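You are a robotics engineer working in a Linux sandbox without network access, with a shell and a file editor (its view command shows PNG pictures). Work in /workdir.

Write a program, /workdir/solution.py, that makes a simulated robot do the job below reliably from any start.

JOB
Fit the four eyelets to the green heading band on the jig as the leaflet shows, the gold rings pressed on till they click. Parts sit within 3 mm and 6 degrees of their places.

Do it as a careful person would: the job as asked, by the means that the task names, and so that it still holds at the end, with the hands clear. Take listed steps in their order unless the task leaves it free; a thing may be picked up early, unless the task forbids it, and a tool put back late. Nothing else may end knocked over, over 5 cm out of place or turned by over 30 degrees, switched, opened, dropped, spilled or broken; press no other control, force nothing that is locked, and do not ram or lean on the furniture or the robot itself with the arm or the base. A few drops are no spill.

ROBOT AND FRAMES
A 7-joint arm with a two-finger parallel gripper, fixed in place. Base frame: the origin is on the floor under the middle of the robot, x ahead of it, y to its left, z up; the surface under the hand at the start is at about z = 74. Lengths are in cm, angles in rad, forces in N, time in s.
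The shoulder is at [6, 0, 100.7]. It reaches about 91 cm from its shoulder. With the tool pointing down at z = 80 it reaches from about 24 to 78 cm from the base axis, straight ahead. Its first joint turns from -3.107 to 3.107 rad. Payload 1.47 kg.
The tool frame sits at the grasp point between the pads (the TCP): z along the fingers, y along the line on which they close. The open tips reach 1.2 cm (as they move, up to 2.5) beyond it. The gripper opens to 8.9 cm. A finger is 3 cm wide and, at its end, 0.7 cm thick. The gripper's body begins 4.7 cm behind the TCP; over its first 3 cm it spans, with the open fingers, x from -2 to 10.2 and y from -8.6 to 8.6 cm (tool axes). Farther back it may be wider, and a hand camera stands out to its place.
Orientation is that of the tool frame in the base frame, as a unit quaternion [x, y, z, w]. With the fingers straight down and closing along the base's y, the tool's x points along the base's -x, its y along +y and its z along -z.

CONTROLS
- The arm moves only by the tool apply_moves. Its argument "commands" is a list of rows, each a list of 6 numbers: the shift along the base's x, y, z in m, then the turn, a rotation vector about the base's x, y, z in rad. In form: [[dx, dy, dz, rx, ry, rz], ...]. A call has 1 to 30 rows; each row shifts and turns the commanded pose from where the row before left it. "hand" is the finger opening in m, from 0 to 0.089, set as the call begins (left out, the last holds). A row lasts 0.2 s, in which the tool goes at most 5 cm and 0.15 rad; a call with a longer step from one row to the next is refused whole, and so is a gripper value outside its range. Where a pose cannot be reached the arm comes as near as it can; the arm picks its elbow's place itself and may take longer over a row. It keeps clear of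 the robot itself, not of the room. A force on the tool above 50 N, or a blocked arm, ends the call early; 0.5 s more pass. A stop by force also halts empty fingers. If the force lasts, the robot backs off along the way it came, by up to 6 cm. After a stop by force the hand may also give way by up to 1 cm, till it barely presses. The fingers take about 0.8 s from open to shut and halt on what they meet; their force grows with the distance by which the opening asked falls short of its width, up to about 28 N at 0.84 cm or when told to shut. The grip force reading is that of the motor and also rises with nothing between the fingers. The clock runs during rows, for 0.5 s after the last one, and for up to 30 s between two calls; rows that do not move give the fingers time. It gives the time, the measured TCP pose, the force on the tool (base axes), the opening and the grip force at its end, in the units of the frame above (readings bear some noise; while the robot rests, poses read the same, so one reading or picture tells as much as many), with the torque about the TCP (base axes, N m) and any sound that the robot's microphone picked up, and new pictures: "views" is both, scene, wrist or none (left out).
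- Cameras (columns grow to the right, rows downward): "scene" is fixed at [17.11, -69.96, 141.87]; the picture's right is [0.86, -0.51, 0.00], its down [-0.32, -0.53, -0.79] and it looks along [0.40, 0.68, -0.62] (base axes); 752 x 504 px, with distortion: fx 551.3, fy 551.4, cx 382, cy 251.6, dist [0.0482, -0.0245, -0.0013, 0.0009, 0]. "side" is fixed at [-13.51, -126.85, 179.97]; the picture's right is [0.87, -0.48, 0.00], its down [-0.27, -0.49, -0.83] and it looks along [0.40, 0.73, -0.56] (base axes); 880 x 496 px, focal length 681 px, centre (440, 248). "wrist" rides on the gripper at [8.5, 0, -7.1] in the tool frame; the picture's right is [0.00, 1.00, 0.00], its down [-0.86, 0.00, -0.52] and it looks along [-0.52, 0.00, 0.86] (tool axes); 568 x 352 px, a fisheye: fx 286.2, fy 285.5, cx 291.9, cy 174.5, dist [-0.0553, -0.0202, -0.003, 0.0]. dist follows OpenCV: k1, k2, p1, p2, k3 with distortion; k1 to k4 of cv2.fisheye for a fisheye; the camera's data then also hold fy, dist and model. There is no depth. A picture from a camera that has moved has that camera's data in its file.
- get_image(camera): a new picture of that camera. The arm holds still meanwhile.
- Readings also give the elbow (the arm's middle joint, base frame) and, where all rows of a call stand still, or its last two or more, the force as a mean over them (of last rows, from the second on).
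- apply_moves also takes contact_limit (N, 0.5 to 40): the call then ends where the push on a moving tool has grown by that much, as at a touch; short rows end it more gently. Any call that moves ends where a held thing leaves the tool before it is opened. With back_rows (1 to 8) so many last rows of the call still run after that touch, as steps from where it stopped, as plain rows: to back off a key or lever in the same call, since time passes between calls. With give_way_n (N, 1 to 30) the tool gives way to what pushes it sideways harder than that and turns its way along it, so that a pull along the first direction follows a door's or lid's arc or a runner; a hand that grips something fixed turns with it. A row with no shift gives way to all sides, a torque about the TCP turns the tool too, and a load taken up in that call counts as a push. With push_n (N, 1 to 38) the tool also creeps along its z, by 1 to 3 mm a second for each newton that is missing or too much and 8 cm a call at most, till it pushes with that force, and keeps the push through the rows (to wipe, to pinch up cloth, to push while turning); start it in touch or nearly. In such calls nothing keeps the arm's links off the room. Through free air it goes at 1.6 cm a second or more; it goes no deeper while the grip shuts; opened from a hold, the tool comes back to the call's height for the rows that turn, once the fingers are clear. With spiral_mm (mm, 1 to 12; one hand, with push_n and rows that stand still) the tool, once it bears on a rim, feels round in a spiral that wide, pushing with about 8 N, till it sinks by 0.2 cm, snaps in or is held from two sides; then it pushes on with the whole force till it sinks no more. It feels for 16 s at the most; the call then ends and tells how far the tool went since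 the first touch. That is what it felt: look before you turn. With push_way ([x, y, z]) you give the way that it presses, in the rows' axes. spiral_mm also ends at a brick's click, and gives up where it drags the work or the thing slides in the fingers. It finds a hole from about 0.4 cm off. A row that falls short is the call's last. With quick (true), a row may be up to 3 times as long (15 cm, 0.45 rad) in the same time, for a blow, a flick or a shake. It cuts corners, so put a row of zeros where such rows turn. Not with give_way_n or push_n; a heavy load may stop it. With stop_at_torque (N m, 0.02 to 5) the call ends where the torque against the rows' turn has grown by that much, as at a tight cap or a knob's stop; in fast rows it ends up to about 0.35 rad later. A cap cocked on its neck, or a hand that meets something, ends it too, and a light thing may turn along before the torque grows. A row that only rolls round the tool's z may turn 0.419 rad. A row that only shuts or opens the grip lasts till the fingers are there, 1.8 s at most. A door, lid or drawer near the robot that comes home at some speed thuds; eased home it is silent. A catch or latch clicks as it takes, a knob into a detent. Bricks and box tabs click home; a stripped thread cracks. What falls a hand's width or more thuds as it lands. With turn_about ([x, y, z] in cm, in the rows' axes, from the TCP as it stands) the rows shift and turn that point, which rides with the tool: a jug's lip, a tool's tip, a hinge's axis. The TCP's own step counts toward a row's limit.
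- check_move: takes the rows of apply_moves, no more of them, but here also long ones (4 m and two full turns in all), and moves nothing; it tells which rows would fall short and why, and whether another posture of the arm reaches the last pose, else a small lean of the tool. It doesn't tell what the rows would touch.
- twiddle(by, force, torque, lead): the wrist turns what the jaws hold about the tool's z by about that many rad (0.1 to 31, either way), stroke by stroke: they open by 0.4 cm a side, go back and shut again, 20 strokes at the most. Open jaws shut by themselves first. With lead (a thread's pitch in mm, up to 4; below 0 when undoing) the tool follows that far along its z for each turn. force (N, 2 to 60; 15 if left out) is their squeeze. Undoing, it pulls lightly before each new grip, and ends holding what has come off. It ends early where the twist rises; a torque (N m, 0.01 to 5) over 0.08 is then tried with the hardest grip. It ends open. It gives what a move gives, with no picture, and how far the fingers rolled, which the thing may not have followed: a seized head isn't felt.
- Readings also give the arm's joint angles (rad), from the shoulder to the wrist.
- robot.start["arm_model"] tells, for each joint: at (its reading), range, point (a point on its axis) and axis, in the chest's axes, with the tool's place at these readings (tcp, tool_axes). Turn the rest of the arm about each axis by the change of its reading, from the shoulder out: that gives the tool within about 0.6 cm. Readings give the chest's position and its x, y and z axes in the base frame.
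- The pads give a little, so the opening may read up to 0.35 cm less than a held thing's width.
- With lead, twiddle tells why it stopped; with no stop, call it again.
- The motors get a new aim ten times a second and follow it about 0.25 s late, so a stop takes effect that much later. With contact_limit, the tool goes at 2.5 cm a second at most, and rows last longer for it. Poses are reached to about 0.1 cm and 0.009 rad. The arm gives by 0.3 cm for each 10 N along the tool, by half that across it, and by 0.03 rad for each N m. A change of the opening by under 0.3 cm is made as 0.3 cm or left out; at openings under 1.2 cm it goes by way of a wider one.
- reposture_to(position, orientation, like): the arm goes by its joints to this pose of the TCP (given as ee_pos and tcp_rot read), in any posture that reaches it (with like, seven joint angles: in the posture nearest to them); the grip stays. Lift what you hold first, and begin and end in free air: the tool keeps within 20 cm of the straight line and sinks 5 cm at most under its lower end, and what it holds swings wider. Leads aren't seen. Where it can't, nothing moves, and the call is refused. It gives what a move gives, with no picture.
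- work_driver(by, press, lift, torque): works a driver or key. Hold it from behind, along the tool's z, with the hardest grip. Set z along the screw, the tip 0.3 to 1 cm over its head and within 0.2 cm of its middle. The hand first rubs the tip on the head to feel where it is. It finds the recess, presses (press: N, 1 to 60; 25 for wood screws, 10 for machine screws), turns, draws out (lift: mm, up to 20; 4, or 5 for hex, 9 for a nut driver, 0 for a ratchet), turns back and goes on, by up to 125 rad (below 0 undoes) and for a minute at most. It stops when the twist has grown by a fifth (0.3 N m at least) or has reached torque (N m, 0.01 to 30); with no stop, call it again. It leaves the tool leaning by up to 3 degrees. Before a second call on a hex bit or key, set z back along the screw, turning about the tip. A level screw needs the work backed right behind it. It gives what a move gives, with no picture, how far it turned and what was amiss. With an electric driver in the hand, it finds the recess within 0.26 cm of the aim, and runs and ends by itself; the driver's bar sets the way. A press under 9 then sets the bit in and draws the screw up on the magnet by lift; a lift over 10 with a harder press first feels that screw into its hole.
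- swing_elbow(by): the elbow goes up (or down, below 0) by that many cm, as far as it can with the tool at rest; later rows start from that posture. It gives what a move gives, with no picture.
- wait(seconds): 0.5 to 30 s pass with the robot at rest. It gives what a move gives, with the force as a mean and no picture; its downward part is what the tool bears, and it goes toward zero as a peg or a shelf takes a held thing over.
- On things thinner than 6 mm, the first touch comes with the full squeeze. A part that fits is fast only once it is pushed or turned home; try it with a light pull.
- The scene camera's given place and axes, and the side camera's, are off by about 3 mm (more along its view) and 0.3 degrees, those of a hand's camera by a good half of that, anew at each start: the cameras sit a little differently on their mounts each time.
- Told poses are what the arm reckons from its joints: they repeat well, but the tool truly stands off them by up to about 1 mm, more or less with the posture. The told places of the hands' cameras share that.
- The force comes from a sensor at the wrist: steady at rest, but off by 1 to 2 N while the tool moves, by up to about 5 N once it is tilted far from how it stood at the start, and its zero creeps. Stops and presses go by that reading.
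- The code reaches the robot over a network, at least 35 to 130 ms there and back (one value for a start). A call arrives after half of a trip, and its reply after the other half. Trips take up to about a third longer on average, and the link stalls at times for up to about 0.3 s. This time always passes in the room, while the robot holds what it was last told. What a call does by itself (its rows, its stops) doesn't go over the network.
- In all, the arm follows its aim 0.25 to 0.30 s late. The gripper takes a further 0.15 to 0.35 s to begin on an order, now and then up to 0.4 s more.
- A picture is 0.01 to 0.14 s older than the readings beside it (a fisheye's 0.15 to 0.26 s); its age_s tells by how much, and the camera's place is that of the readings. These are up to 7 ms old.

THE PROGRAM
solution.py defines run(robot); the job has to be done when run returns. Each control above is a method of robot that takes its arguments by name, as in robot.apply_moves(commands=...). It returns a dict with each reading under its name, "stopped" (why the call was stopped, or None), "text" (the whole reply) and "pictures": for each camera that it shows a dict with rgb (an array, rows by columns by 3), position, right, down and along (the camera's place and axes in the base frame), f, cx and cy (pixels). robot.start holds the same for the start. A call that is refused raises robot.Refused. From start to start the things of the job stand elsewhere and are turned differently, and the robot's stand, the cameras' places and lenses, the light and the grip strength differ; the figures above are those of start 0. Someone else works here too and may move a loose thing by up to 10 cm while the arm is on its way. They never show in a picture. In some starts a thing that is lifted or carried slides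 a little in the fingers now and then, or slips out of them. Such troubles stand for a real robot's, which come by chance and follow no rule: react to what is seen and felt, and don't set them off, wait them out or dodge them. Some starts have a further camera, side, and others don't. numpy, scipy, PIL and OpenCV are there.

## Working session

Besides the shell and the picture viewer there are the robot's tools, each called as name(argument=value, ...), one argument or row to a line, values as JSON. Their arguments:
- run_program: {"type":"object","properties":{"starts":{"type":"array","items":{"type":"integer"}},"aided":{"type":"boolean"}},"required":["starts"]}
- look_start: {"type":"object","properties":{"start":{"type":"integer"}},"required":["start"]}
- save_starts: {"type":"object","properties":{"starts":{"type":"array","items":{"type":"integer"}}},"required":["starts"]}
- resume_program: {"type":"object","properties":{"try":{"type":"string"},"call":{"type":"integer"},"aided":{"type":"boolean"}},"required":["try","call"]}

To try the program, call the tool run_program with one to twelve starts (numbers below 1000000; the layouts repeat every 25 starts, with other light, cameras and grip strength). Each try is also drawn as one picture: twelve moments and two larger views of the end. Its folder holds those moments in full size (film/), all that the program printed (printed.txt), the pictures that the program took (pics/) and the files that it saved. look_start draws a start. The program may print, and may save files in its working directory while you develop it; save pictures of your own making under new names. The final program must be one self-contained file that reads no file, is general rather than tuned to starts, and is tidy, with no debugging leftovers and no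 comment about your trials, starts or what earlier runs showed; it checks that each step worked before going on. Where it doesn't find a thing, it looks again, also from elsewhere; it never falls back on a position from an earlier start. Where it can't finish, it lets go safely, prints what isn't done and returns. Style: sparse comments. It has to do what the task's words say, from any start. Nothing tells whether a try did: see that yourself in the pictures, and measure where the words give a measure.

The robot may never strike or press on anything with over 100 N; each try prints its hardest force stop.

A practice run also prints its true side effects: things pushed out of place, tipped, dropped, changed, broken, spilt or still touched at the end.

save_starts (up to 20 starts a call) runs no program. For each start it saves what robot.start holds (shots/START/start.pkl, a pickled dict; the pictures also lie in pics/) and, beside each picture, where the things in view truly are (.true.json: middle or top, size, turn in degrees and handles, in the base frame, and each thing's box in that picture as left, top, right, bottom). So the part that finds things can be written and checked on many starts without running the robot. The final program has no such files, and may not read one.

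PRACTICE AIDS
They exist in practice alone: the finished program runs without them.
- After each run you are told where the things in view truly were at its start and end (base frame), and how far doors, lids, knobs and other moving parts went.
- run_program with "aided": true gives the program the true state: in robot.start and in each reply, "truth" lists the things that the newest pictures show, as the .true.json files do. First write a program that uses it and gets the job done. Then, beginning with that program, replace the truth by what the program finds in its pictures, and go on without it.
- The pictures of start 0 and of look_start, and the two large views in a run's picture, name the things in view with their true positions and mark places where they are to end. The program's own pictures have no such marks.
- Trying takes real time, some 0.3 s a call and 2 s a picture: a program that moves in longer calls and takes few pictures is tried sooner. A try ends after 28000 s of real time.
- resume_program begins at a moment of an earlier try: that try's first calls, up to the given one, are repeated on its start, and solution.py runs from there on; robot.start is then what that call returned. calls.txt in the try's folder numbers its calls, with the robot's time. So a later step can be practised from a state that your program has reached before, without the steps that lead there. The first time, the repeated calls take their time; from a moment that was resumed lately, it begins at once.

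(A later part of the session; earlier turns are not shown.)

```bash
    reaches: tuple   # the edge searches that suit it where it lies

    @property
    def opening(self):
        return self.width + 1.3


COLLAR_RING = Part("collar ring", COLLAR, "white", 2 * BARREL_R, 0.0, FLANGE_H + 0.1, (10, 6, 3, 3, 0, 0))
GOLD_RING = Part("gold ring", GOLD, "gold", 2 * RING_R, 0.0, -0.1, (10, 6, 3, 2, 2))
HEADING_BAND = Part("heading band", BAND, "green", BAND_SIZE[1], BAND_SIZE[1] - 0.45, -0.5, (14, 10, 6, 3, 2, 2))

TRAVEL_H = 5.0
BAND_TOP = FLANGE_H + BAND_SIZE[2]
UPSIDE_DOWN = turn([np.pi, 0, 0])


def grip_pose(frame, width, depth, lean=0.0):
    """The tool's pose on a part; a leaning tool grips with the lower corners of its pads."""
    ahead = np.clip(lean / 0.4, -1, 1) * max(1.5 * np.cos(lean) - 0.45, 0)
    axes = tool_axes(0, lean)
    tip = np.array([ahead, 0, depth + 1.5 * abs(np.sin(lean))])
    return frame @ Pose(axes, tip - axes[:, 2] * tip_reach(width))


class Job:
    def __init__(self, robot):
        self.robot, self.arm, self.room = robot, Arm(robot), Room()
        self.gains = white_balance(robot.start["pictures"]["wrist"]["rgb"])
        self.fixed_cameras = [name for name in robot.start["pictures"] if name != "wrist"]
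        self.mount = None
        self.held = self.hold = None
        self.collars, self.band_laid, self.clicked = set(), False, set()

    # ---- looking and travelling

    def look(self, camera="wrist"):
        picture = self.robot.get_image(camera=camera)["pictures"][camera]
        return View(picture, self.gains, self.mount, self.arm.reply) if camera == "wrist" else View(picture)

    def seat(self, station, height=0.0):
        return self.room.jig([station, 0, height])

    def hand_points(self, opening):
        return np.vstack([body_points(opening), finger_points(opening, opening)])

    def is_free(self, tool, opening):
        body = tool(body_points(opening))
        return (self.arm.spare_reach(tool) > 0.8 and abs(self.arm.spin(tool)) < 2.3
                and body[:, 2].min() > self.room.table_z + 2.5
                and self.room.clearance(tool(self.hand_points(opening))) > 0.3)

    def travel(self, goal, opening=None):
        """Go up, across and down to the goal, round the leaflet if it is in the way."""
        arm = self.arm
        hand = self.hand_points(max(arm.opening, opening or 0))

        def raised(tool):
            return tool.shifted(UP * max(0, self.room.table_z + TRAVEL_H - tool(hand)[:, 2].min()))

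        def drawn_in(tool, by):
            out = (tool.p - arm.shoulder) * [1, 1, 0]
            return tool.shifted(-out / norm(out) * np.clip(norm(out) - 40, 0, by))

        def clearance(route):
            poses = [pose for a, b in zip(route, route[1:]) for pose in arm.between(a, b, 2.0)]
            return min(self.room.clearance(pose(hand)) for pose in poses)

        start, end = raised(arm.aim), raised(goal)
        if start.p[2] > arm.aim.p[2] + 0.1:
            arm.go(start, step=2.0)
        routes = [[start, end]] + [[start, drawn_in(start, by), drawn_in(end, by), end] for by in (10, 20, 35)]
        enough = min(3.0, *(self.room.clearance(pose(hand)) - 0.1 for pose in (start, end)))
        route = max(routes, key=lambda r: min(clearance(r), enough))
        arm.go(*route[1:], goal, step=3.0 if self.held else 4.5, opening=opening)

    def look_at(self, point, height, heading=None, opening=FULL_OPEN):
        """A picture with the finger tips that high over the point."""
        spins = (0, 0.4, -0.4, 0.8, -0.8, 1.4, -1.4) if heading is None else (heading - self.arm.bearing(point),)
        for back in (0, 4, 9):
            for spin in spins:
                for lean in (0, 0.3, 0.55, 0.8):
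                    frame = level(point + UP * height, self.arm.bearing(point) + spin) @ level([-back, 0, 0])
                    tool = grip_pose(frame, 0, 0, lean)
                    if self.is_free(tool, opening) and self.arm.spare_reach(tool) > 2:
                        self.travel(tool, opening)
                        return self.look()
        raise Mishap("a place could not be looked at")

    def overview(self, bearing, distance=52.0):
        place = self.arm.shoulder + turn(UP * bearing) @ [distance, 0, 0]
        self.travel(Pose(tool_axes(bearing, 0.7), at_height(place, self.room.table_z + 30)), FULL_OPEN)
        return self.look()

    def views_around(self):
        """Pictures from ever more places."""
        yield self.look()
        for distance in (52.0, 36.0):
            for bearing in (0.0, 0.6, -0.6):
                yield from map(self.look, self.fixed_cameras)
                yield self.overview(bearing, distance)

    # ---- getting to know the table

    def survey(self):
        room = self.room
        views = [self.look()] + [self.overview(bearing) for bearing in (-0.4, 0.6, 0.0)]
        fixed = [self.look(name) for name in self.fixed_cameras]
        room.outline = find_table(views + fixed, room.table_z)
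        room.leaflet = find_leaflet(views[1:], room.table_z) or find_leaflet(fixed, room.table_z)
        room.jig = next(filter(None, (find_jig([view]) for view in self.views_around())), None)
        if room.jig is None:
            raise Mishap("the jig was not found")
        self.touch_jig()
        self.mount = None
        views = [self.look_at(self.seat(station), height, heading) for heading, station, height in
                 ((1.5, 0, 11), (1.5, 10, 5), (0, 10, 5), (0, 0, 12), (0, -10, 5), (-1.5, -10, 5), (-1.5, 0, 11))]
        jig, mount, quality = calibrate(views, room.jig)
        if quality < 0.6:
            raise Mishap("the jig's pegs could not be measured")
        room.jig, self.mount = jig, mount
        return True

    def touch_jig(self):
        room = self.room
        tool = grip_pose(level(room.jig.p), 0, 0)
        self.travel(tool.shifted(UP * 3), opening=0)
        if not (self.arm.feel(tool.shifted(UP * 0.6), 3, 0.4) or self.arm.feel(tool.shifted(-UP * 1.5), 2.5, 0.08)):
            raise Mishap("the jig was not felt")
        room.jig = room.jig.shifted(UP * (self.arm.tool.p[2] - tool.p[2]))
        room.table_z = room.jig.p[2] - JIG_SIZE[2]

    # ---- taking a part

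    def loose_rings(self, part, view):
        done = self.collars if part is COLLAR_RING else self.clicked
        return [spot for spot in find_rings(view, part.colour, self.room.table_z + 1.2)
                if self.room.inside_table(spot) > 1.5 and self.room.off_leaflet(spot) > 0
                and all(norm(np.cross(self.seat(station, 0.8) - spot, view.pose.p - spot))
                        > 1.5 * norm(view.pose.p - spot) for station in done)]

    def measure_ring(self, part, views, spot):
        """The pose of the ring that the last view shows nearest to the spot."""
        spots = [s for s in self.loose_rings(part, views[-1]) if norm((s - spot)[:2]) < 14]
        if not spots:
            return None
        spot = min(spots, key=lambda s: norm(s - spot))
        sight = views[-1].pose.p - spot
        stances = [np.eye(3), UPSIDE_DOWN] + [turn(turn(UP * a) @ [0.45, 0, 0]) for a in np.arange(6) * np.pi / 3]
        guesses = [Pose(R, spot + sight / sight[2] * rise - R[:, 2] * 0.45) for rise in (-0.4, 1.2) for R in stances]
        fit = best_of(fit_free(part.shape, views[-1:], guess, reaches=part.reaches) for guess in guesses)
        if len(views) > 1:
            joint = best_of(fit_free(part.shape, views, g, reaches=part.reaches) for g in [fit.pose] + guesses)
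            if joint.quality > fit.quality - 0.2:
                fit = joint
            else:
                del views[:-1]
        if fit.pose.tilt < 0.08:
            fit = fit_level(part.shape, views, level(fit.pose.p), rise=1.0, reaches=part.reaches)
        return fit.pose if fit.quality > 0.4 else None

    def plan_grip(self, part, frames, leans, views):
        """Of the part's equivalent frames, the one that is best to grip, and the tool's pose for it."""
        arm, room = self.arm, self.room
        extent = BAND_SIZE if part is HEADING_BAND else None
        covers = []
        for view in views:
            edge = (box_points((-extent[0] / 2, -extent[1] / 2, 0), (extent[0] / 2, extent[1] / 2, extent[2]), 0.5)
                    if extent else part.shape.outline(frames[0].inv()(view.pose.p))[0])
            cover = np.ones_like(view.clear)
            for piece in np.array_split(view.project(frames[0](edge)), 8 if extent else 1):
                cv2.fillConvexPoly(cover, cv2.convexHull(piece.astype(np.int32)), 0)
            covers.append(cv2.erode(cover, np.ones((9, 9))))
        depths = [part.depth] + [0.08] * (part.depth < 0)
        plans = [(frame, grip_pose(frame, part.width, depth, lean), abs(lean) + 2 * (depth != part.depth))
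                 for frame in frames for lean in leans for depth in depths]
        plans = [p for p in plans if arm.spare_reach(p[1]) > 0.8 and abs(arm.spin(p[1])) < 2.3]
        if plans:
            costs = np.array([cost + 0.1 * arm.spin(tool) ** 2 + 0.3 * norm(rotvec(tool.R @ arm.tool.R.T))
                              + 0.2 * max(0, 3 - arm.spare_reach(tool)) for _, tool, cost in plans])
            for margin, weight in ((0.1, 8.0), (0.7, 1.0)):
                tips = np.array([tool(finger_points(part.width, part.opening, margin)) for _, tool, _ in plans])
                costs += weight * np.maximum(room.heights(tips, views, covers) - tips[..., 2], 0).max(axis=1)
            hand = self.hand_points(part.opening)
            costs += [0.5 * max(0, 2.5 - room.clearance(tool(hand))) for _, tool, _ in plans]
            for index in np.argsort(costs):
                frame, tool, _ = plans[index]
                if self.is_free(tool, part.opening) and self.is_free(tool.shifted(frame.axis * 3.5), part.opening):
                    return frame, tool
        raise Mishap(f"a {part.name} lies where it can't be gripped")

    def ring_frames(self, part, pose):
        if pose.axis[2] < 0:
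            pose = pose @ Pose(UPSIDE_DOWN, UP * part.shape.height)
        headings = self.arm.bearing(pose.p) + np.radians(np.arange(-130, 131, 10))
        return [Pose(aligning(UP, pose.axis) @ turn(UP * heading), pose.p) for heading in headings]

    def approach_ring(self, part, spot):
        """Hover over the ring near the spot till a fresh picture confirms the grip."""
        views, above = [self.look_at(spot, 8.0)], None
        for _ in range(6):
            pose = self.measure_ring(part, views, spot)
            if pose is None:
                return None
            frame, tool = self.plan_grip(part, self.ring_frames(part, pose), np.arange(-3, 12) / 10, views)
            hover, above, spot = above, tool.shifted(frame.axis * 3.5), pose.p
            if hover and len(views) > 1 and norm(above.p - hover.p) < 1 and norm(above.R - hover.R).max() < 0.3:
                return pose, frame, tool
            self.travel(above, part.opening)
            views = views[-2:] + [self.look()]
        return None

    def take_ring(self, part):
        tried, trouble = [], f"no loose {part.name} was found"
        for view in self.views_around():
            for spot in sorted(self.loose_rings(part, view), key=lambda s: norm(s - self.arm.tool.p)):
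                if sum(norm(spot - other) < 3 for other in tried) >= 2:
                    continue
                tried.append(spot)
                try:
                    found = self.approach_ring(part, spot)
                except Mishap as mishap:
                    found, trouble = None, str(mishap)
                if found:
                    pose, frame, tool = found
                    self.grip(part, frame, tool)
                    return pose
        raise Mishap(trouble)

    def grip(self, part, frame, tool):
        arm = self.arm
        arm.settle(tool.shifted(frame.axis * 1.8))
        if arm.feel(tool, 3.0, 0.2):
            if norm(arm.tool.p - tool.p) > 0.35 - min(0, (part.depth + 0.1)):
                raise Mishap(f"the fingers met something beside a {part.name}")
            arm.go(arm.tool.shifted(UP * (tip_reach(part.width) - tip_reach(part.opening) + 0.05)))
        arm.set_opening(part.squeeze)
        if abs(arm.opening - part.width) > 0.4:
            arm.set_opening(part.opening)
            raise Mishap(f"the grip on a {part.name} failed")
        self.held, hold = part, arm.tool.inv() @ frame
        self.hold = Pose(hold.R, hold.p * [1, 0, 1])
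        self.check_hold(resting=True)
        arm.go(arm.aim.shifted(UP * 1.5), step=0.5)

    def check_hold(self, resting=False):
        """Measure how the part sits between the fingers."""
        part, hold, tool = self.held, self.hold, self.arm.tool
        if self.arm.opening < part.width - 0.35:
            raise Mishap(f"a {part.name} slipped out of the fingers")
        view = self.look()

        def fit(sink, start=(0, 0)):
            def place(values, _):
                return tool @ Pose(turn([0, values[3], values[4]]) @ hold.R, hold.p + values[:3])
            return fit_outline(part.shape, [view], place, [0.6, 0.1, sink, 0.3, 0.01],
                               start=[start[0], 0, 0, start[1], 0])

        # Depth shows poorly, so it is left free only once the part is seen to have shifted.
        best = fit(1e-3)
        if not resting and (abs(best.values[0]) > 0.12 or abs(best.values[3]) > 0.05 or best.quality < 0.45):
            best = best_of(fit(0.4, (x, pitch)) for x in (0, -0.5, 0.5) for pitch in (0, -0.3, 0.3))
        if best.quality > 0.3:
            self.hold = tool.inv() @ best.pose
        elif not resting:
            raise Mishap(f"a {part.name} could not be made out between the fingers")
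        return view, norm(self.hold.p - hold.p) + 2 * norm(rotvec(self.hold.R @ hold.R.T))

    # ---- putting a part down

    def carrying(self, pose):
        """The tool's pose that brings the held part to this pose."""
        return pose @ self.hold.inv()

    def height_over(self, target):
        return (self.arm.tool @ self.hold).p[2] - target.p[2]

    def release(self):
        part, self.held = self.held, None
        self.arm.ease_off()
        self.arm.set_opening(part.opening)

    def bring_over(self, target, height, marker=None):
        """Carry the part to just over the target, checking its hold and, by the marker, the target."""
        for _ in range(3):
            hover = target.shifted(UP * 3.3)
            if marker:
                eye = self.carrying(hover)([8.5, 0, -7]) - hover.p
                hover = hover.shifted(-target.R[:, 0] * (4.8 - 3.3 * (eye @ target.R[:, 0]) / eye[2]))
            self.travel(self.carrying(hover))
            view, change = self.check_hold()
            if change < 0.4:
                break
        if marker:
            seen = fit_level(marker, [view], level(at_height(target.p, self.room.jig.p[2])), 0.2, reaches=(5, 3, 0, 0))
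            if seen.quality > 0.6 and norm(seen.values[:2]) < 0.3:
                target = target.shifted(seen.values[:3])
        self.arm.settle(self.carrying(target.shifted(UP * height)))
        return target

    def lower_onto(self, target, entry, enough, marker=None):
        """Lower the part over what stands entry high on the target, till it is less than enough above it."""
        arm = self.arm
        for _ in range(3):
            exact = self.bring_over(target, entry + 0.45, marker)
            arm.feel(self.carrying(exact.shifted(-UP * 0.3)))
            for options in (dict(give_way_n=1.5), dict(spiral_mm=5)):
                if self.height_over(target) > enough and arm.opening > self.held.width - 0.35:
                    arm.press(7, **options)
            if self.height_over(target) < max(enough, entry - 0.35):
                return
            arm.ease_off()
        raise Mishap(f"a {self.held.name} would not go on")

    def ring_target(self, station, height=0.0):
        point = self.seat(station, height)
        for spin in (0, 0.5, -0.5, 1, -1, 1.6, -1.6):
            target = level(point, self.arm.bearing(point) + spin)
            if self.is_free(self.carrying(target), self.held.opening):
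                return target
        raise Mishap(f"a {self.held.name} sits too far askew in the fingers")

    def let_go(self):
        """Set down whatever is still held, and lift the hand clear."""
        arm = self.arm
        if self.held and arm.opening > self.held.width - 0.35:
            if arm.reply["wrist_force"][2] < 3:
                arm.feel(arm.aim.shifted(-UP * (self.height_over(level(UP * self.room.table_z)) + 0.5)), step=0.3)
            self.release()
        self.held = None
        arm.move(arm.aim.shifted(UP * np.clip(self.room.table_z + 10 - arm.aim.p[2], 0, 6)), step=1.5)

    # ---- the leaflet's steps

    def collar_sits(self, view, station):
        fits = [fit_level(shape, [view], level(self.seat(station)), reaches=(6, 3, 0, 0)) for shape in (FLANGE, RIM)]
        return all(fit.quality > 0.5 and norm(fit.values[:2]) < 0.22 for fit in fits)

    def fit_collar(self):
        """Step 2, for one collar ring; true once all four are seen on their pegs."""
        free = [station for station in STATIONS if station not in self.collars]
        if not free:
            self.collars = self.stations_where(self.collar_sits)
            return len(self.collars) == len(STATIONS)
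        pose = self.take_ring(COLLAR_RING)
        station = min(free, key=lambda s: min(norm(self.seat(s) - pose.p), 6))
        self.lower_onto(self.ring_target(station), PEG_H, 0.25, PEG)
        self.release()
        if self.collar_sits(self.look_at(self.seat(station), 5.0), station):
            self.collars.add(station)
        return False

    def stations_where(self, test):
        found = set()
        for pair in (STATIONS[2:], STATIONS[:2]):
            view = self.look_at(self.seat(np.mean(pair)), 9.0)
            found |= {station for station in pair if test(view, station)}
        return found

    def band_sits(self, view, station):
        rim = fit_level(RIM, [view], level(self.seat(station)), reaches=(6, 3, 0, 0))
        around = self.seat(station, BAND_TOP) + 2.5 * np.array([turn(UP * a)[0] for a in np.arange(24) * np.pi / 12])
        return rim.quality > 0.7 and norm(rim.values[:2]) < 0.25 and np.mean(view.share("green", around) > 0.5) > 0.85

    def take_band(self):
        part, z = HEADING_BAND, self.room.table_z + REST_H + BAND_SIZE[2]
        guess = next(filter(None, (find_band([view], z) for view in self.views_around())), None)
        views = [self.look_at(guess.p, 15.0, wrap(guess.heading + np.pi / 2, np.pi))] if guess else []
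        guess = guess and find_band(views, z)
        if guess is None:
            raise Mishap("the heading band was not found")
        pose = guess.shifted(-UP * BAND_SIZE[2])
        for height in (7.0, 3.5, None):
            fit = fit_free(BAND, views, pose, twist=(0.1, 0.1, 0.1), reaches=part.reaches)
            if fit.quality < 0.55 or fit_level(BAND, views[-1:], fit.pose, 0.05, reaches=(2,)).quality < 0.4:
                raise Mishap("the heading band could not be measured")
            pose = fit.pose
            frames = [pose @ level([x, 0, 0], heading) for heading in (0, np.pi) for x in (0,)]
            frame, tool = self.plan_grip(part, frames, [0.0], views)
            if height:
                self.travel(tool.shifted(frame.axis * height), part.opening)
                views.append(self.look())
        self.grip(part, frame, tool)

    def lay_band(self):
        """Step 3; true once all four collars are seen to stand through the band."""
        self.take_band()
        jig = self.room.jig
        heading = (self.arm.tool @ self.hold).heading
        heading += wrap(jig.heading - heading, np.pi)
        self.lower_onto(level(self.seat(0, FLANGE_H), heading), COLLAR_H - FLANGE_H, 0.35)
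        self.release()
        self.band_laid = len(self.stations_where(self.band_sits)) == len(STATIONS)
        return self.band_laid

    def gold_sits(self, view, station):
        fit = fit_level(GOLD, [view], level(self.seat(station, BAND_TOP)), reaches=(6, 3, 2, 2))
        return fit.quality > 0.35 and norm(fit.values[:2]) < 0.3

    def press_home(self, frame):
        """Press the ring that lies on its collar till it clicks: gripped by its edge, else from above."""
        arm = self.arm
        arm.sounds = ""
        for width, depth in ((GOLD_RING.width, 0.35), (2 * BARREL_R + 0.1, GOLD_H + 0.5)):
            tool = grip_pose(frame, width, depth)
            if width == GOLD_RING.width:
                arm.settle(tool)
                arm.set_opening(0)
            else:
                arm.go(tool.shifted(UP * 0.5), step=1.0)
                arm.set_opening(width)
                arm.feel(tool.shifted(-UP))
            for force in (15, 24, 32, 38):
                arm.press(force, 8, give_way_n=2)
                if "snap" in arm.sounds or "click" in arm.sounds:
                    break
            arm.ease_off()
            if width == GOLD_RING.width:
                arm.set_opening(GOLD_RING.opening)
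            if "snap" in arm.sounds or "click" in arm.sounds:
                return True
        return False

    def fit_gold_ring(self):
        """Step 4, for one gold ring; true once all four have clicked and are seen in place."""
        free = [station for station in STATIONS[::-1] if station not in self.clicked]
        if not free:
            self.clicked &= self.stations_where(self.gold_sits)
            return len(self.clicked) == len(STATIONS)
        pose = self.take_ring(GOLD_RING)
        station = min(free, key=lambda s: min(norm(self.seat(s) - pose.p), 6))
        target = self.ring_target(station, BAND_TOP)
        self.lower_onto(target, COLLAR_H - BAND_TOP, 0.27, RIM)
        self.release()
        if self.press_home(level(at_height((self.arm.tool @ self.hold).p, target.p[2]), target.heading)):
            self.clicked.add(station)
        self.let_go()
        return False

    # ---- the whole

    def repeat(self, step, tries):
        trouble = "its result could not be confirmed"
        for _ in range(tries):
            try:
                if step():
                    return
            except (Mishap, self.robot.Refused) as mishap:
                trouble = str(mishap)
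                self.let_go()
        raise Unfinished(trouble)

    def missing(self):
        count = len(STATIONS)
        return (f"{count - len(self.collars)} collar rings are not on their pegs, "
                f"the band is {'on' if self.band_laid else 'not on'} the jig, "
                f"{count - len(self.clicked)} gold rings are not pressed home")

    def withdraw(self):
        self.let_go()
        self.arm.move(self.arm.aim.shifted(UP * 6), opening=FULL_OPEN)


def run(robot):
    job = Job(robot)
    try:
        job.repeat(job.survey, 3)
        job.repeat(job.fit_collar, 20)
        job.repeat(job.lay_band, 8)
        job.repeat(job.fit_gold_ring, 20)
        print("All four eyelets are fitted and have clicked.")
    except Unfinished as trouble:
        print(f"Not done: {job.missing()} ({trouble}).")
    job.withdraw()
EOF
python3 - <<'EOF'
s=open('/workdir/src/c_fit.py').read()
s=s.replace('GOLD = Shape(','FLANGE = Shape("grey", COLLAR.sections, sides=("outer",))\nGOLD = Shape(')
open('/workdir/src/c_fit.py','w').write(s)
s=open('/workdir/src/a_head.py').read()
s=s.replace('[2.47, 2.5, 2.46','[2.44, 2.48, 2.46')
open('/workdir/src/a_head.py','w').write(s)
EOF
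cat > debug.py <<'EOF'


import time as _t
np.set_printoptions(precision=2, suppress=True, linewidth=200)
_LOG=open('log.txt','w'); _J=[]; _S=[]
def _f(x):
    if isinstance(x,Pose): return f'P{x.p} ax{x.axis} h{x.heading:.2f}'
    if isinstance(x,Fit): return f'F({_f(x.pose)} v{x.values} q{x.quality:.2f})'
    if isinstance(x,Part): return x.name
    if isinstance(x,Shape): return [k for k,v in globals().items() if v is x][0]
    if isinstance(x,View): return f'V{getattr(x,"n","")}'
    if isinstance(x,(list,tuple)): return '['+', '.join(map(_f,x[:4]))+']' if len(x)<8 else '[..]'
    if isinstance(x,float): return f'{x:.2f}'
    if isinstance(x,(Job,Arm)): return ''
    return str(x)[:60]
def _log(*a): print(f'{_J[0].arm.reply["time_s"]:6.1f}',*a,file=_LOG,flush=True)
def _wrap(cls,name,args=True,extra=None):
    fn=getattr(cls,name)
    def w(*a,**k):
        try: r=fn(*a,**k)
        except Exception as e:
            _log(name,'RAISED',repr(e)[:150])
            if name in('fit_collar','lay_band','fit_gold_ring','survey','approach_ring'): _S.append(f'{_J[0].arm.reply["time_s"]:.0f}s {name}: {str(e)[:60]}')
            raise
        _log(name,*(map(_f,a) if args else []),k if args and k else '','->',_f(r),extra(*a) if extra else ''); return r
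    setattr(cls,name,w)
_st=lambda a,*_:f'| {a.reply["ee_pos"]} F{a.reply["wrist_force"]} w{a.opening} g{a.reply["grip_force"]} {a.reply.get("heard","")}'
for n in ('feel','press','set_opening'): _wrap(Arm,n,True,_st)
for n in ('fit_collar','lay_band','fit_gold_ring','measure_ring','collar_sits','band_sits','gold_sits','press_home','let_go','loose_rings','turn_over'):
    if hasattr(Job,n): _wrap(Job,n)
_wrap(Job,'plan_grip',False); _wrap(Job,'approach_ring',False)
_wrap(Job,'lower_onto',True,lambda j,t,*_:f'h={j.height_over(t):.2f} J{j.arm.reply["joint angles"]}')
_wrap(Job,'grip',False,lambda j,*_:f'J{j.arm.reply["joint angles"]}')
_wrap(Job,'check_hold',True,lambda j,*_:_f(j.hold)+f' w{j.arm.opening} last {_f(_LAST[0])}')
_wrap(Job,'survey',True,lambda j:f'jig {_f(j.room.jig)} leaf {_f(j.room.leaflet)} mount {j.mount.p} table {j.room.outline.min(0)} {j.room.outline.max(0)}')
_LAST=[None]; _fo=fit_outline
def fit_outline(*a,**k):
    _LAST[0]=_fo(*a,**k); return _LAST[0]
_fl=fit_level
def fit_level(*a,**k):
    r=_fl(*a,**k); _log('    fit_level',_f(a[0]),_f(a[1]),r.values[:3],f'{r.quality:.2f}'); return r
import pickle as _pk
_lk=Job.look; _N=[0]; _META=[]
def _look(self,camera='wrist'):
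    v=_lk(self,camera); _N[0]+=1; v.n=f'{_N[0]}{camera[:2]}'
    _META.append(dict(n=_N[0],camera=camera,reply={k:x for k,x in self.arm.reply.items() if k in('ee_pos','tcp_rot','grip_width','time_s')},gains=self.gains,mount=self.mount and (self.mount.R,self.mount.p)))
    return v
Job.look=_look
_send=Arm.send
def _snd(self,rows,opening=None,**o):
    r=_send(self,rows,opening,**o)
    if self.reply.get('heard'): _S.append(f'{self.reply["heard"]}@{o.get("push_n","-")}')
    if (r and 'contact_limit' not in o) or self.reply.get('heard'): _log('   STOP/HEARD',r,_st(self))
    return r
Arm.send=_snd
_init=Job.__init__
def _i(self,r): _init(self,r); _J.append(self)
Job.__init__=_i
_run=run
def run(robot):
    t=_t.process_time()
    try: _run(robot)
    finally:
        _pk.dump(_META,open('meta.pkl','wb')); print('; '.join(_S),f'cpu {_t.process_time()-t:.0f}')
EOF
cat > build.sh <<'EOF'
cd /workdir; cat src/*.py > solution.py; [ "$1" = clean ] || cat debug.py >> solution.py; python3 -m py_compile solution.py
EOF
sh build.sh
cat > tmp/a.py <<'EOF'
import sys; sys.path.insert(0,'/workdir')
from dev import *
for i in sorted(map(int,os.listdir('shots'))):
    d=pickle.load(open(f'shots/{i}/start.pkl','rb'))
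    T=json.load(open(f'shots/{i}/pics/000_scene.true.json'))['things']
    b=np.array([x['centre'] for x in T if x['name']=='heading band'][0])
    W=View(d['pictures']['wrist'],None,None,d); S=View(d['pictures']['scene']); t=time.time()
    room=Room(); room.outline=find_table([W,S],74); room.leaflet=find_leaflet([S],74)
    s=f'{i} '
    for v in (W,S):
        j=find_jig([v]); s+=f' jig {(j.p-b+[13,0,0])[:2].round(1) if j else None}'
    j=find_band([S],76); s+=f' band {(j.p-b)[:2].round(1) if j else None} leaf {room.leaflet and (room.leaflet.p[:2],round(np.degrees(room.leaflet.heading)))} tab {room.outline.min(0).round()} {room.outline.max(0).round()}'
    for c,n in (('white','collar ring'),('gold','face ring')):
      for v in (S,View(d['pictures']['side'])):
        P=[p for p in find_rings(v,c,75.2) if room.inside_table(p)>1.5 and room.off_leaflet(p)>0]; tr=np.array([x['centre'] for x in T if x['name']==n])
        ok=sum(norm(tr-p).min()<2.5 for p in P) if len(tr) else 0; s+=f' {c[0]}{ok}+{len(P)-ok}'
    print(s,round(time.time()-t,1))
EOF
python3 tmp/a.py
```

```text
0  jig [-0.6 -0.4] jig [-0.2  0.4] band [-0.4  0.4] leaf (array([83. , -9.6]), 2) tab [ 20. -69.] [104.  70.] w4+2 w4+5 g4+0 g4+0 3.8
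1  jig [-0.2  0. ] jig [0.2 0. ] band [0.  0.4] leaf (array([ 77.8, -21.2]), -6) tab [ 23. -81.] [105.  60.] w4+6 w4+10 g4+0 g4+0 3.6
2  jig [-0.2  0. ] jig [-0.2  0.8] band [-0.4  0.8] leaf (array([80.6,  0.4]), 8) tab [ 20. -71.] [105.  71.] w4+4 w4+11 g4+0 g4+0 3.7
3  jig [-0.2 -0.4] jig [0.2 0.8] band [0.  0.4] leaf (array([79.4, -4.4]), 12) tab [ 20. -83.] [106.  61.] w4+5 w4+6 g4+0 g4+0 3.7
4  jig [-0.2 -0.4] jig [0.6 0. ] band [ 0.4 -0.4] leaf (array([79.4,  4. ]), 10) tab [ 21. -68.] [105.  70.] w4+5 w4+5 g4+0 g4+0 3.7
5  jig [-0.2  0. ] jig [ 0.2 -0.4] band [ 0.  -0.4] leaf (array([ 79. , -14.4]), 6) tab [ 20. -72.] [105.  70.] w4+3 w4+11 g4+0 g4+0 3.6
6  jig [0.2 0. ] jig [-1.  0.] band [-1.2 -0.4] leaf (array([78.2, -9.2]), 4) tab [ 19. -72.] [104.  69.] w4+8 w4+9 g4+0 g4+0 3.4
7  jig [-0.2  0. ] jig [0.6 0. ] band [0.8 0. ] leaf (array([79.4,  0.8]), -16) tab [ 23. -71.] [106.  69.] w4+10 w4+7 g4+0 g3+0 3.4
8  jig [-0.2 -0.4] jig [0.2 0. ] band [0. 0.] leaf (array([80.6,  6. ]), 10) tab [ 20. -62.] [105.  80.] w4+4 w4+3 g4+1 g4+0 3.5
9  jig [-0.2  0.4] jig [ 0.2 -0.4] band [ 0.  -0.4] leaf (array([81. ,  1.2]), 0) tab [ 20. -70.] [105.  70.] w4+7 w4+4 g4+0 g4+1 3.5
10  jig [-0.2 -0.4] jig [-0.2 -0.4] band [-0.4 -0.8] leaf (array([ 74.6, -10. ]), -4) tab [ 21. -73.] [104.  70.] w4+4 w4+14 g4+1 g4+0 3.3
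11  jig [-0.2 -0.4] jig [-0.6  0.8] band [-0.8  1.2] leaf (array([80.6, -0.4]), -4) tab [ 19. -72.] [104.  71.] w4+3 w4+3 g4+1 g4+0 3.3
12  jig [-0.4  0. ] jig [ 0.  -0.4] band [-0.6 -0.8] leaf (array([85. ,  7.6]), 10) tab [ 25. -72.] [109.  69.] w4+6 w4+5 g4+0 g4+1 3.2
13  jig [0.2 0. ] jig [-0.2  0. ] band [-0.4  0. ] leaf (array([ 81.8, -11.2]), 8) tab [ 21. -72.] [105.  70.] w4+5 w4+5 g4+0 g4+0 3.3
14  jig [-0.2 -0.2] jig [-0.2  0.2] band [-0.8  0.6] leaf (array([77.4, -2. ]), 2) tab [ 23. -66.] [105.  76.] w4+11 w4+8 g4+1 g4+0 3.5
25  jig [-0.2  0. ] jig [0.2 0. ] band [0.4 0. ] leaf (array([ 83.8, -10. ]), 2) tab [ 23. -72.] [105.  70.] w3+5 w4+4 g4+0 g4+1 3.4
26  jig [-0.2 -0.4] jig [-0.2 -0.4] band [0. 0.] leaf (array([ 77.8, -21.6]), -6) tab [ 20. -82.] [105.  60.] w4+5 w4+10 g4+2 g4+0 3.5
27  jig [-0.2 -0.4] jig [0.6 0.4] band [0.4 0. ] leaf (array([81.4, -0.4]), 6) tab [ 21. -72.] [105.  70.] w4+7 w4+5 g4+1 g5+1 3.7
28  jig None jig [1.  0.8] band [1.2 0.4] leaf (array([80.2, -4.4]), 12) tab [ 20. -81.] [106.  61.] w4+4 w4+6 g4+0 g4+0 3.7
29  jig [-0.2  0. ] jig [-0.6  0. ] band [-0.8  0. ] leaf (array([78.6,  2.4]), 10) tab [ 19. -70.] [104.  70.] w4+2 w4+4 g4+0 g4+0 3.8
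30  jig [-0.2  0. ] jig [-1.  0.] band [-1.2 -0.4] leaf (array([ 77.8, -13.2]), 8) tab [ 20. -71.] [104.  70.] w4+11 w4+8 g4+1 g4+0 3.5
31  jig [-0.2  0. ] jig [0.2 0.8] band [0.  0.4] leaf (array([79. , -8.8]), 2) tab [ 23. -72.] [105.  71.] w4+4 w4+4 g4+0 g4+1 3.5
32  jig [-0.2  0.4] jig [0.2 0. ] band [0.4 0. ] leaf (array([78.6,  0.8]), -16) tab [ 20. -71.] [106.  70.] w4+9 w3+16 g4+0 g4+0 3.4
33  jig [-0.2  0. ] jig [-0.2 -0.4] band [-0.4  0. ] leaf (array([80.2,  4.4]), 10) tab [ 19. -62.] [105.  80.] w4+5 w4+5 g4+0 g4+0 3.4
34  jig [-0.2  0. ] jig [-0.6  0.8] band [-0.4  0.4] leaf (array([80.6,  2. ]), 0) tab [ 19. -71.] [105.  72.] w4+4 w4+2 g4+0 g4+0 3.7
35  jig [-0.2  0. ] jig [ 0.2 -0.4] band [ 0.  -0.8] leaf (array([ 75.4, -10. ]), -4) tab [ 20. -72.] [105.  70.] w4+5 w4+8 g4+0 g4+0 3.7
36  jig [ 0.2 -0.4] jig [-0.6  0. ] band [-0.8  0. ] leaf (array([80.6, -1.6]), -4) tab [ 20. -71.] [105.  70.] w4+5 w4+4 g4+0 g4+0 3.8
37  jig [0. 0.] jig [-0.4  0. ] band [-0.2 -0.4] leaf (array([85.,  8.]), 10) tab [ 25. -71.] [110.  70.] w4+2 w4+2 g4+0 g4+0 3.9
38  jig [0.2 0. ] jig [-0.2  0.4] band [-0.4  0.4] leaf (array([ 81.4, -10.8]), 6) tab [ 20. -72.] [105.  71.] w4+5 w4+10 g4+0 g4+0 4.0
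39  jig [-0.2 -0.2] jig [-0.6  0.2] band [-0.4 -0.2] leaf (array([77.4, -1.2]), 4) tab [ 23. -67.] [104.  74.] w4+7 w4+6 g4+1 g4+0 3.9
51  jig None jig None band [0.4 1.2] leaf (array([ 78.2, -18.8]), -4) tab [ 20. -80.] [106.  62.] w3+11 w4+6 g4+0 g4+0 4.0
53  jig [-0.2 -0.4] jig [0.2 0.4] band [0.  0.4] leaf (array([79. , -4.8]), 12) tab [ 23. -82.] [105.  60.] w4+7 w4+3 g4+0 g4+0 4.1
58  jig [-0.2  0. ] jig [-0.2  0.8] band [-0.4  0.8] leaf (array([79.8,  6.8]), 10) tab [ 20. -62.] [105.  81.] w4+3 w4+8 g4+0 g4+0 3.9
60  jig [-0.2  0. ] jig [-0.6  0. ] band [-0.8  0. ] leaf (array([74.6, -9.2]), -4) tab [ 19. -69.] [104.  70.] w4+4 w4+3 g4+0 g4+0 3.7
64  jig [-0.2 -0.2] jig [ 0.2 -0.2] band [0.  0.2] leaf (array([78.2, -2.4]), 2) tab [ 20. -67.] [105.  76.] w4+6 w4+13 g4+0 g4+0 3.7
```

```bash
cd /workdir && ls && wc -l src/*.py && cat build.sh debug.py dev.py && cat src/a_head.py src/b_view.py
```

```text
__pycache__
base.py
build.sh
cam0.py
debug.py
dev.py
mont.py
pics
runs
shots
solution.py
src
start0
tmp
  102 src/a_head.py
   92 src/b_view.py
  155 src/c_fit.py
  135 src/d_search.py
  131 src/e_arm.py
  483 src/f_job.py
 1098 total
cd /workdir; cat src/*.py > solution.py; [ "$1" = clean ] || cat debug.py >> solution.py; python3 -m py_compile solution.py


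import time as _t
np.set_printoptions(precision=2, suppress=True, linewidth=200)
_LOG=open('log.txt','w'); _J=[]; _S=[]
def _f(x):
    if isinstance(x,Pose): return f'P{x.p} ax{x.axis} h{x.heading:.2f}'
    if isinstance(x,Fit): return f'F({_f(x.pose)} v{x.values} q{x.quality:.2f})'
    if isinstance(x,Part): return x.name
    if isinstance(x,Shape): return [k for k,v in globals().items() if v is x][0]
    if isinstance(x,View): return f'V{getattr(x,"n","")}'
    if isinstance(x,(list,tuple)): return '['+', '.join(map(_f,x[:4]))+']' if len(x)<8 else '[..]'
    if isinstance(x,float): return f'{x:.2f}'
    if isinstance(x,(Job,Arm)): return ''
    return str(x)[:60]
def _log(*a): print(f'{_J[0].arm.reply["time_s"]:6.1f}',*a,file=_LOG,flush=True)
def _wrap(cls,name,args=True,extra=None):
    fn=getattr(cls,name)
    def w(*a,**k):
        try: r=fn(*a,**k)
        except Exception as e:
            _log(name,'RAISED',repr(e)[:150])
            if name in('fit_collar','lay_band','fit_gold_ring','survey','approach_ring'): _S.append(f'{_J[0].arm.reply["time_s"]:.0f}s {name}: {str(e)[:60]}')
            raise
        _log(name,*(map(_f,a) if args else []),k if args and k else '','->',_f(r),extra(*a) if extra else ''); return r
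    setattr(cls,name,w)
_st=lambda a,*_:f'| {a.reply["ee_pos"]} F{a.reply["wrist_force"]} w{a.opening} g{a.reply["grip_force"]} {a.reply.get("heard","")}'
for n in ('feel','press','set_opening'): _wrap(Arm,n,True,_st)
for n in ('fit_collar','lay_band','fit_gold_ring','measure_ring','collar_sits','band_sits','gold_sits','press_home','let_go','loose_rings','turn_over'):
    if hasattr(Job,n): _wrap(Job,n)
_wrap(Job,'plan_grip',False); _wrap(Job,'approach_ring',False)
_wrap(Job,'lower_onto',True,lambda j,t,*_:f'h={j.height_over(t):.2f} J{j.arm.reply["joint angles"]}')
_wrap(Job,'grip',False,lambda j,*_:f'J{j.arm.reply["joint angles"]}')
_wrap(Job,'check_hold',True,lambda j,*_:_f(j.hold)+f' w{j.arm.opening} last {_f(_LAST[0])}')
_wrap(Job,'survey',True,lambda j:f'jig {_f(j.room.jig)} leaf {_f(j.room.leaflet)} mount {j.mount.p} table {j.room.outline.min(0)} {j.room.outline.max(0)}')
_LAST=[None]; _fo=fit_outline
def fit_outline(*a,**k):
    _LAST[0]=_fo(*a,**k); return _LAST[0]
_fl=fit_level
def fit_level(*a,**k):
    r=_fl(*a,**k); _log('    fit_level',_f(a[0]),_f(a[1]),r.values[:3],f'{r.quality:.2f}'); return r
import pickle as _pk
_lk=Job.look; _N=[0]; _META=[]
def _look(self,camera='wrist'):
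    v=_lk(self,camera); _N[0]+=1; v.n=f'{_N[0]}{camera[:2]}'
    _META.append(dict(n=_N[0],camera=camera,reply={k:x for k,x in self.arm.reply.items() if k in('ee_pos','tcp_rot','grip_width','time_s')},gains=self.gains,mount=self.mount and (self.mount.R,self.mount.p)))
    return v
Job.look=_look
_send=Arm.send
def _snd(self,rows,opening=None,**o):
    r=_send(self,rows,opening,**o)
    if self.reply.get('heard'): _S.append(f'{self.reply["heard"]}@{o.get("push_n","-")}')
    if (r and 'contact_limit' not in o) or self.reply.get('heard'): _log('   STOP/HEARD',r,_st(self))
    return r
Arm.send=_snd
_init=Job.__init__
def _i(self,r): _init(self,r); _J.append(self)
Job.__init__=_i
_run=run
def run(robot):
    t=_t.process_time()
    try: _run(robot)
    finally:
        _pk.dump(_META,open('meta.pkl','wb')); print('; '.join(_S),f'cpu {_t.process_time()-t:.0f}')
import glob, json, numpy as np, cv2, time, pickle, os, sys
from PIL import Image
np.set_printoptions(precision=3,suppress=True,linewidth=200)
open('/workdir/tmp/lib.py','w').write(''.join(open(f).read() for f in sorted(glob.glob('/workdir/src/*.py'))))
sys.path.insert(0,'/workdir/tmp')
import lib
from lib import *
from cam0 import loadpic
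a_=np.arctan2(0.5177,0.8556)
CAM=Pose(np.array([[0,1,0],[-np.cos(a_),0,-np.sin(a_)],[-np.sin(a_),0,np.cos(a_)]]).T,np.array([8.54,0,-6.98]))
def wview(stem,w,gains=None,mount=None):
    pic=loadpic(stem); v=View(pic,gains)
    T=v.pose@CAM.inv()
    v=View(pic,gains,mount,dict(ee_pos=T.p,tcp_rot=Rotation.from_matrix(T.R).as_quat(),grip_width=w)); v.tool=T
    return v
def draw(view,items,half=65,size=390,text='',at=None):
    c=view.project(items[0][1].p+0.6*items[0][1].axis if at is None else at); s=size/(2*half)
    M=np.array([[s,0,size/2-s*c[0]],[0,s,size/2-s*c[1]]])
    im=(np.clip(view.rgb/1.5,0,1)**0.8*255); im[...,2]+=40*(view.clear<1)
    im=cv2.warpAffine(np.clip(im,0,255).astype(np.uint8),M,(size,size),flags=cv2.INTER_CUBIC)
    for sh,pose in items:
        pts,ac,ed,w=match_edges(sh,view,pose,0)
        for p in view.project(pose(pts)): cv2.circle(im,tuple(((p-c)*s+size/2).round().astype(int).tolist()),1,(0,255,255),-1)
    cv2.putText(im,text,(3,14),0,0.45,(255,255,0))
    return im
def sheet(ims,cols,out='/workdir/tmp/m.png'):
    ims=list(ims)
    while len(ims)%cols: ims.append(ims[0]*0)
    Image.fromarray(np.vstack([np.hstack(ims[i:i+cols]) for i in range(0,len(ims),cols)])).save(out)
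def dataset(s):
    D=pickle.load(open(f'/workdir/runs/007_start{s}/data.pkl','rb'))
    G=white_balance(D[0][2]['pictures']['wrist']['rgb'])
    V=[View(r['pictures']['wrist'],G,None,r) for t,i,r in D if t=='cal']
    jig,mount,q=calibrate(V,level(D[1][1],np.pi/2))
    out=[]
    for t,i,r in D[1:]:
        v=View(r['pictures']['wrist'],G,mount,r); v.tool=tool_pose(r); v.reply=r; out.append((t,i,v))
    return jig,mount,q,out
"""Fit four eyelets to the heading band: collars on the pegs, band over them, gold rings pressed on."""
from dataclasses import dataclass

import cv2
import numpy as np
from scipy import ndimage
from scipy.spatial.transform import Rotation

# Lengths in cm. A part's frame lies in the middle of its underside, z along its axis.
UP = np.array([0.0, 0.0, 1.0])
TABLE_Z = 74.0
STATIONS = (-15.0, -5.0, 5.0, 15.0)
JIG_SIZE = (46.0, 8.6, 1.5)
BAND_SIZE = (40.0, 6.0, 0.36)
LEAFLET_SIZE = (19.3, 42.0, 26.5)
SLAT_H, REST_H = 0.9, 1.6
RING_R, BARREL_R, BORE_R = 2.25, 1.5, 1.24
FLANGE_H, COLLAR_H, GOLD_H, PEG_H = 0.39, 1.36, 0.8, 1.05
FULL_OPEN = 8.85


# ---------------------------------------------------------------- geometry

def turn(rotvec):
    return Rotation.from_rotvec(rotvec).as_matrix()


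def rotvec(R):
    return Rotation.from_matrix(R).as_rotvec()


def norm(v):
    return np.linalg.norm(v, axis=-1)


def wrap(angle, period=2 * np.pi):
    return (angle + period / 2) % period - period / 2


def aligning(a, b):
    """The shortest rotation that takes the direction a to b."""
    axis = np.cross(a, b)
    return turn(axis / (norm(axis) + 1e-12) * np.arctan2(norm(axis), np.dot(a, b)))


def tool_axes(heading, lean=0.0):
    """Fingers down, the camera's side towards heading, the tips leaning that way."""
    return turn(UP * heading) @ turn([0, -lean, 0]) @ np.diag([1.0, -1.0, -1.0])


def tip_reach(opening):
    """How far the finger tips stand beyond the TCP."""
    return float(np.interp(opening, [0, 1.5, 3, 4.5, 6, 7, 8.9], [2.44, 2.48, 2.46, 2.35, 2.11, 1.88, 1.22]))


def lattice(*axes):
    return np.stack(np.meshgrid(*axes, indexing="ij"), -1).astype(float)


def box_points(low, high, step):
    axes = [np.linspace(a, b, int(np.ceil(abs(b - a) / step)) + 1) for a, b in zip(low, high)]
    return lattice(*axes).reshape(-1, 3)


@dataclass(eq=False)
class Pose:
    R: np.ndarray
    p: np.ndarray

    def __call__(self, points):
        return np.asarray(points, float) @ self.R.T + self.p

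    def __matmul__(self, other):
        return Pose(self.R @ other.R, self(other.p))

    def inv(self):
        return Pose(self.R.T, -self.R.T @ self.p)

    def shifted(self, by):
        return Pose(self.R, self.p + by)

    @property
    def axis(self):
        return self.R[:, 2]

    @property
    def heading(self):
        return np.arctan2(self.R[1, 0], self.R[0, 0])

    @property
    def tilt(self):
        return np.arccos(np.clip(self.R[2, 2], -1, 1))


def level(p, heading=0.0):
    return Pose(turn(UP * heading), np.array(p, float))


def tool_pose(reply):
    return Pose(Rotation.from_quat(reply["tcp_rot"]).as_matrix(), np.array(reply["ee_pos"], float))


# ---------------------------------------------------------------- pictures

def ramp(value, low, high):
    return np.clip((value - low) / (high - low), 0, 1)


def white_balance(rgb):
    """Gains that make the red table top read (1, 0.61, 0.58) and grey things neutral."""
    pixels = cv2.blur(np.asarray(rgb, np.float32), (5, 5)).reshape(-1, 3) + 1
    r, g, b = pixels.T
    red = (r > 45) & (g < 0.7 * r) & (b > 0.72 * g)
    if red.sum() < 500:
        return np.array([1, 1.07, 1.18]) / 125
    return np.array([1, 0.61, 0.58]) / np.median(pixels[red], axis=0)


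class View:
    """A picture with its camera and soft colour classes."""

    def __init__(self, picture, gains=None, mount=None, reply=None):
        u, _, vt = np.linalg.svd(np.array([picture["right"], picture["down"], picture["along"]], float).T)
        self.pose = Pose(u @ vt, np.array(picture["position"], float))
        if mount is not None:
            self.pose = self.pose @ mount
        self.focal = np.array([picture["f"], picture.get("fy", picture["f"])])
        self.centre = np.array([picture["cx"], picture["cy"]])
        self.dist = np.array(picture.get("dist", np.zeros(5)), float)
        self.fisheye = picture.get("model") == "fisheye"
        raw = np.asarray(picture["rgb"], np.float32)
        gains = white_balance(raw) if gains is None else gains
        self.rgb = cv2.GaussianBlur(raw * gains.astype(np.float32), (0, 0), 0.7)
        self.clear = np.ones(raw.shape[:2], np.float32)
        if reply is not None:
            self.mask_hand(tool_pose(reply), reply["grip_width"])
        self.classify(ramp(cv2.blur(raw.min(axis=2), (3, 3)), 205, 230))

    def classify(self, glare):
        r, g, b = np.moveaxis(self.rgb, -1, 0)
        top = self.rgb.max(axis=2) + 0.03
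        pale = ramp((top - 0.03 - self.rgb.min(axis=2)) / top, 0.36, 0.12)
        yellow = (g - b) / top
        self.maps = {
            "grey": np.maximum(pale, glare),
            "white": np.maximum(pale * ramp(top, 0.5, 0.8), glare),
            "dark": ramp(r, 0.95, 0.3),
            "peg": ramp(top, 0.8, 0.55) * pale,
            "green": ramp((g - r) / top, -0.1, 0.25),
            "gold": ramp(b / top, 0.52, 0.3) * ramp((r - g) / top, -0.1, 0.05) * ramp(top, 0.1, 0.25),
            "wood": ramp(yellow, 0.1, 0.18) * ramp((r - g) / top, 0.0, 0.08),
            "table": ramp(yellow, 0.18, 0.1) * ramp((r - g) / top, 0.15, 0.27),
        }

    def mask_hand(self, tool, opening):
        tip, half = tip_reach(opening), opening / 2
        for side in (-1, 1):
            for low, high in (((-1.6, half - 0.08, -4.5), (1.6, half + 0.95, tip + 0.1)),
                              ((-1.6, half, -4.5), (1.6, half + 1.6, tip - 1.4)),
                              ((-1.8, half + 0.5, -5.5), (1.8, half + 4.5, tip - 4.0))):
                outline = self.project(tool(box_points(low, high, 1.0) * [1, side, 1]))
                cv2.fillConvexPoly(self.clear, cv2.convexHull(outline.round().astype(np.int32)), 0)
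        rows, cols = np.indices(self.clear.shape)
        self.clear[np.hypot(cols - self.centre[0], rows - self.centre[1]) > 0.95 * self.focal[0]] = 0
        self.clear[rows > self.centre[1] + 0.53 * self.focal[1]] = 0

    def project(self, points):
        x, y, z = np.moveaxis((np.asarray(points, float) - self.pose.p) @ self.pose.R, -1, 0)
        k = self.dist
        if self.fisheye:
            off = np.hypot(x, y) + 1e-9
            t = np.minimum(np.arctan2(off, z), 1.3)
            scale = t * np.polyval([k[3], k[2], k[1], k[0], 1], t * t) / off
            flat = np.stack([x * scale, y * scale], -1)
        else:
            x, y = (np.clip(v / np.maximum(z, 1e-3), -1, 1) for v in (x, y))
            r2 = x * x + y * y
            scale = np.polyval([k[4], k[1], k[0], 1], r2)
            flat = np.stack([x * scale + 2 * k[2] * x * y + k[3] * (r2 + 2 * x * x),
                             y * scale + 2 * k[3] * x * y + k[2] * (r2 + 2 * y * y)], -1)
        return flat * self.focal + self.centre

    @staticmethod
    def sample(image, pixels):
        return ndimage.map_coordinates(image, [pixels[..., 1], pixels[..., 0]], order=1)

    def sees(self, points):
        return self.sample(self.clear, self.project(points)) > 0.99

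    def share(self, colour, points):
        """How much each point looks like that colour; 0 where it is hidden."""
        return self.sample(self.maps[colour] * self.clear, self.project(points))
```

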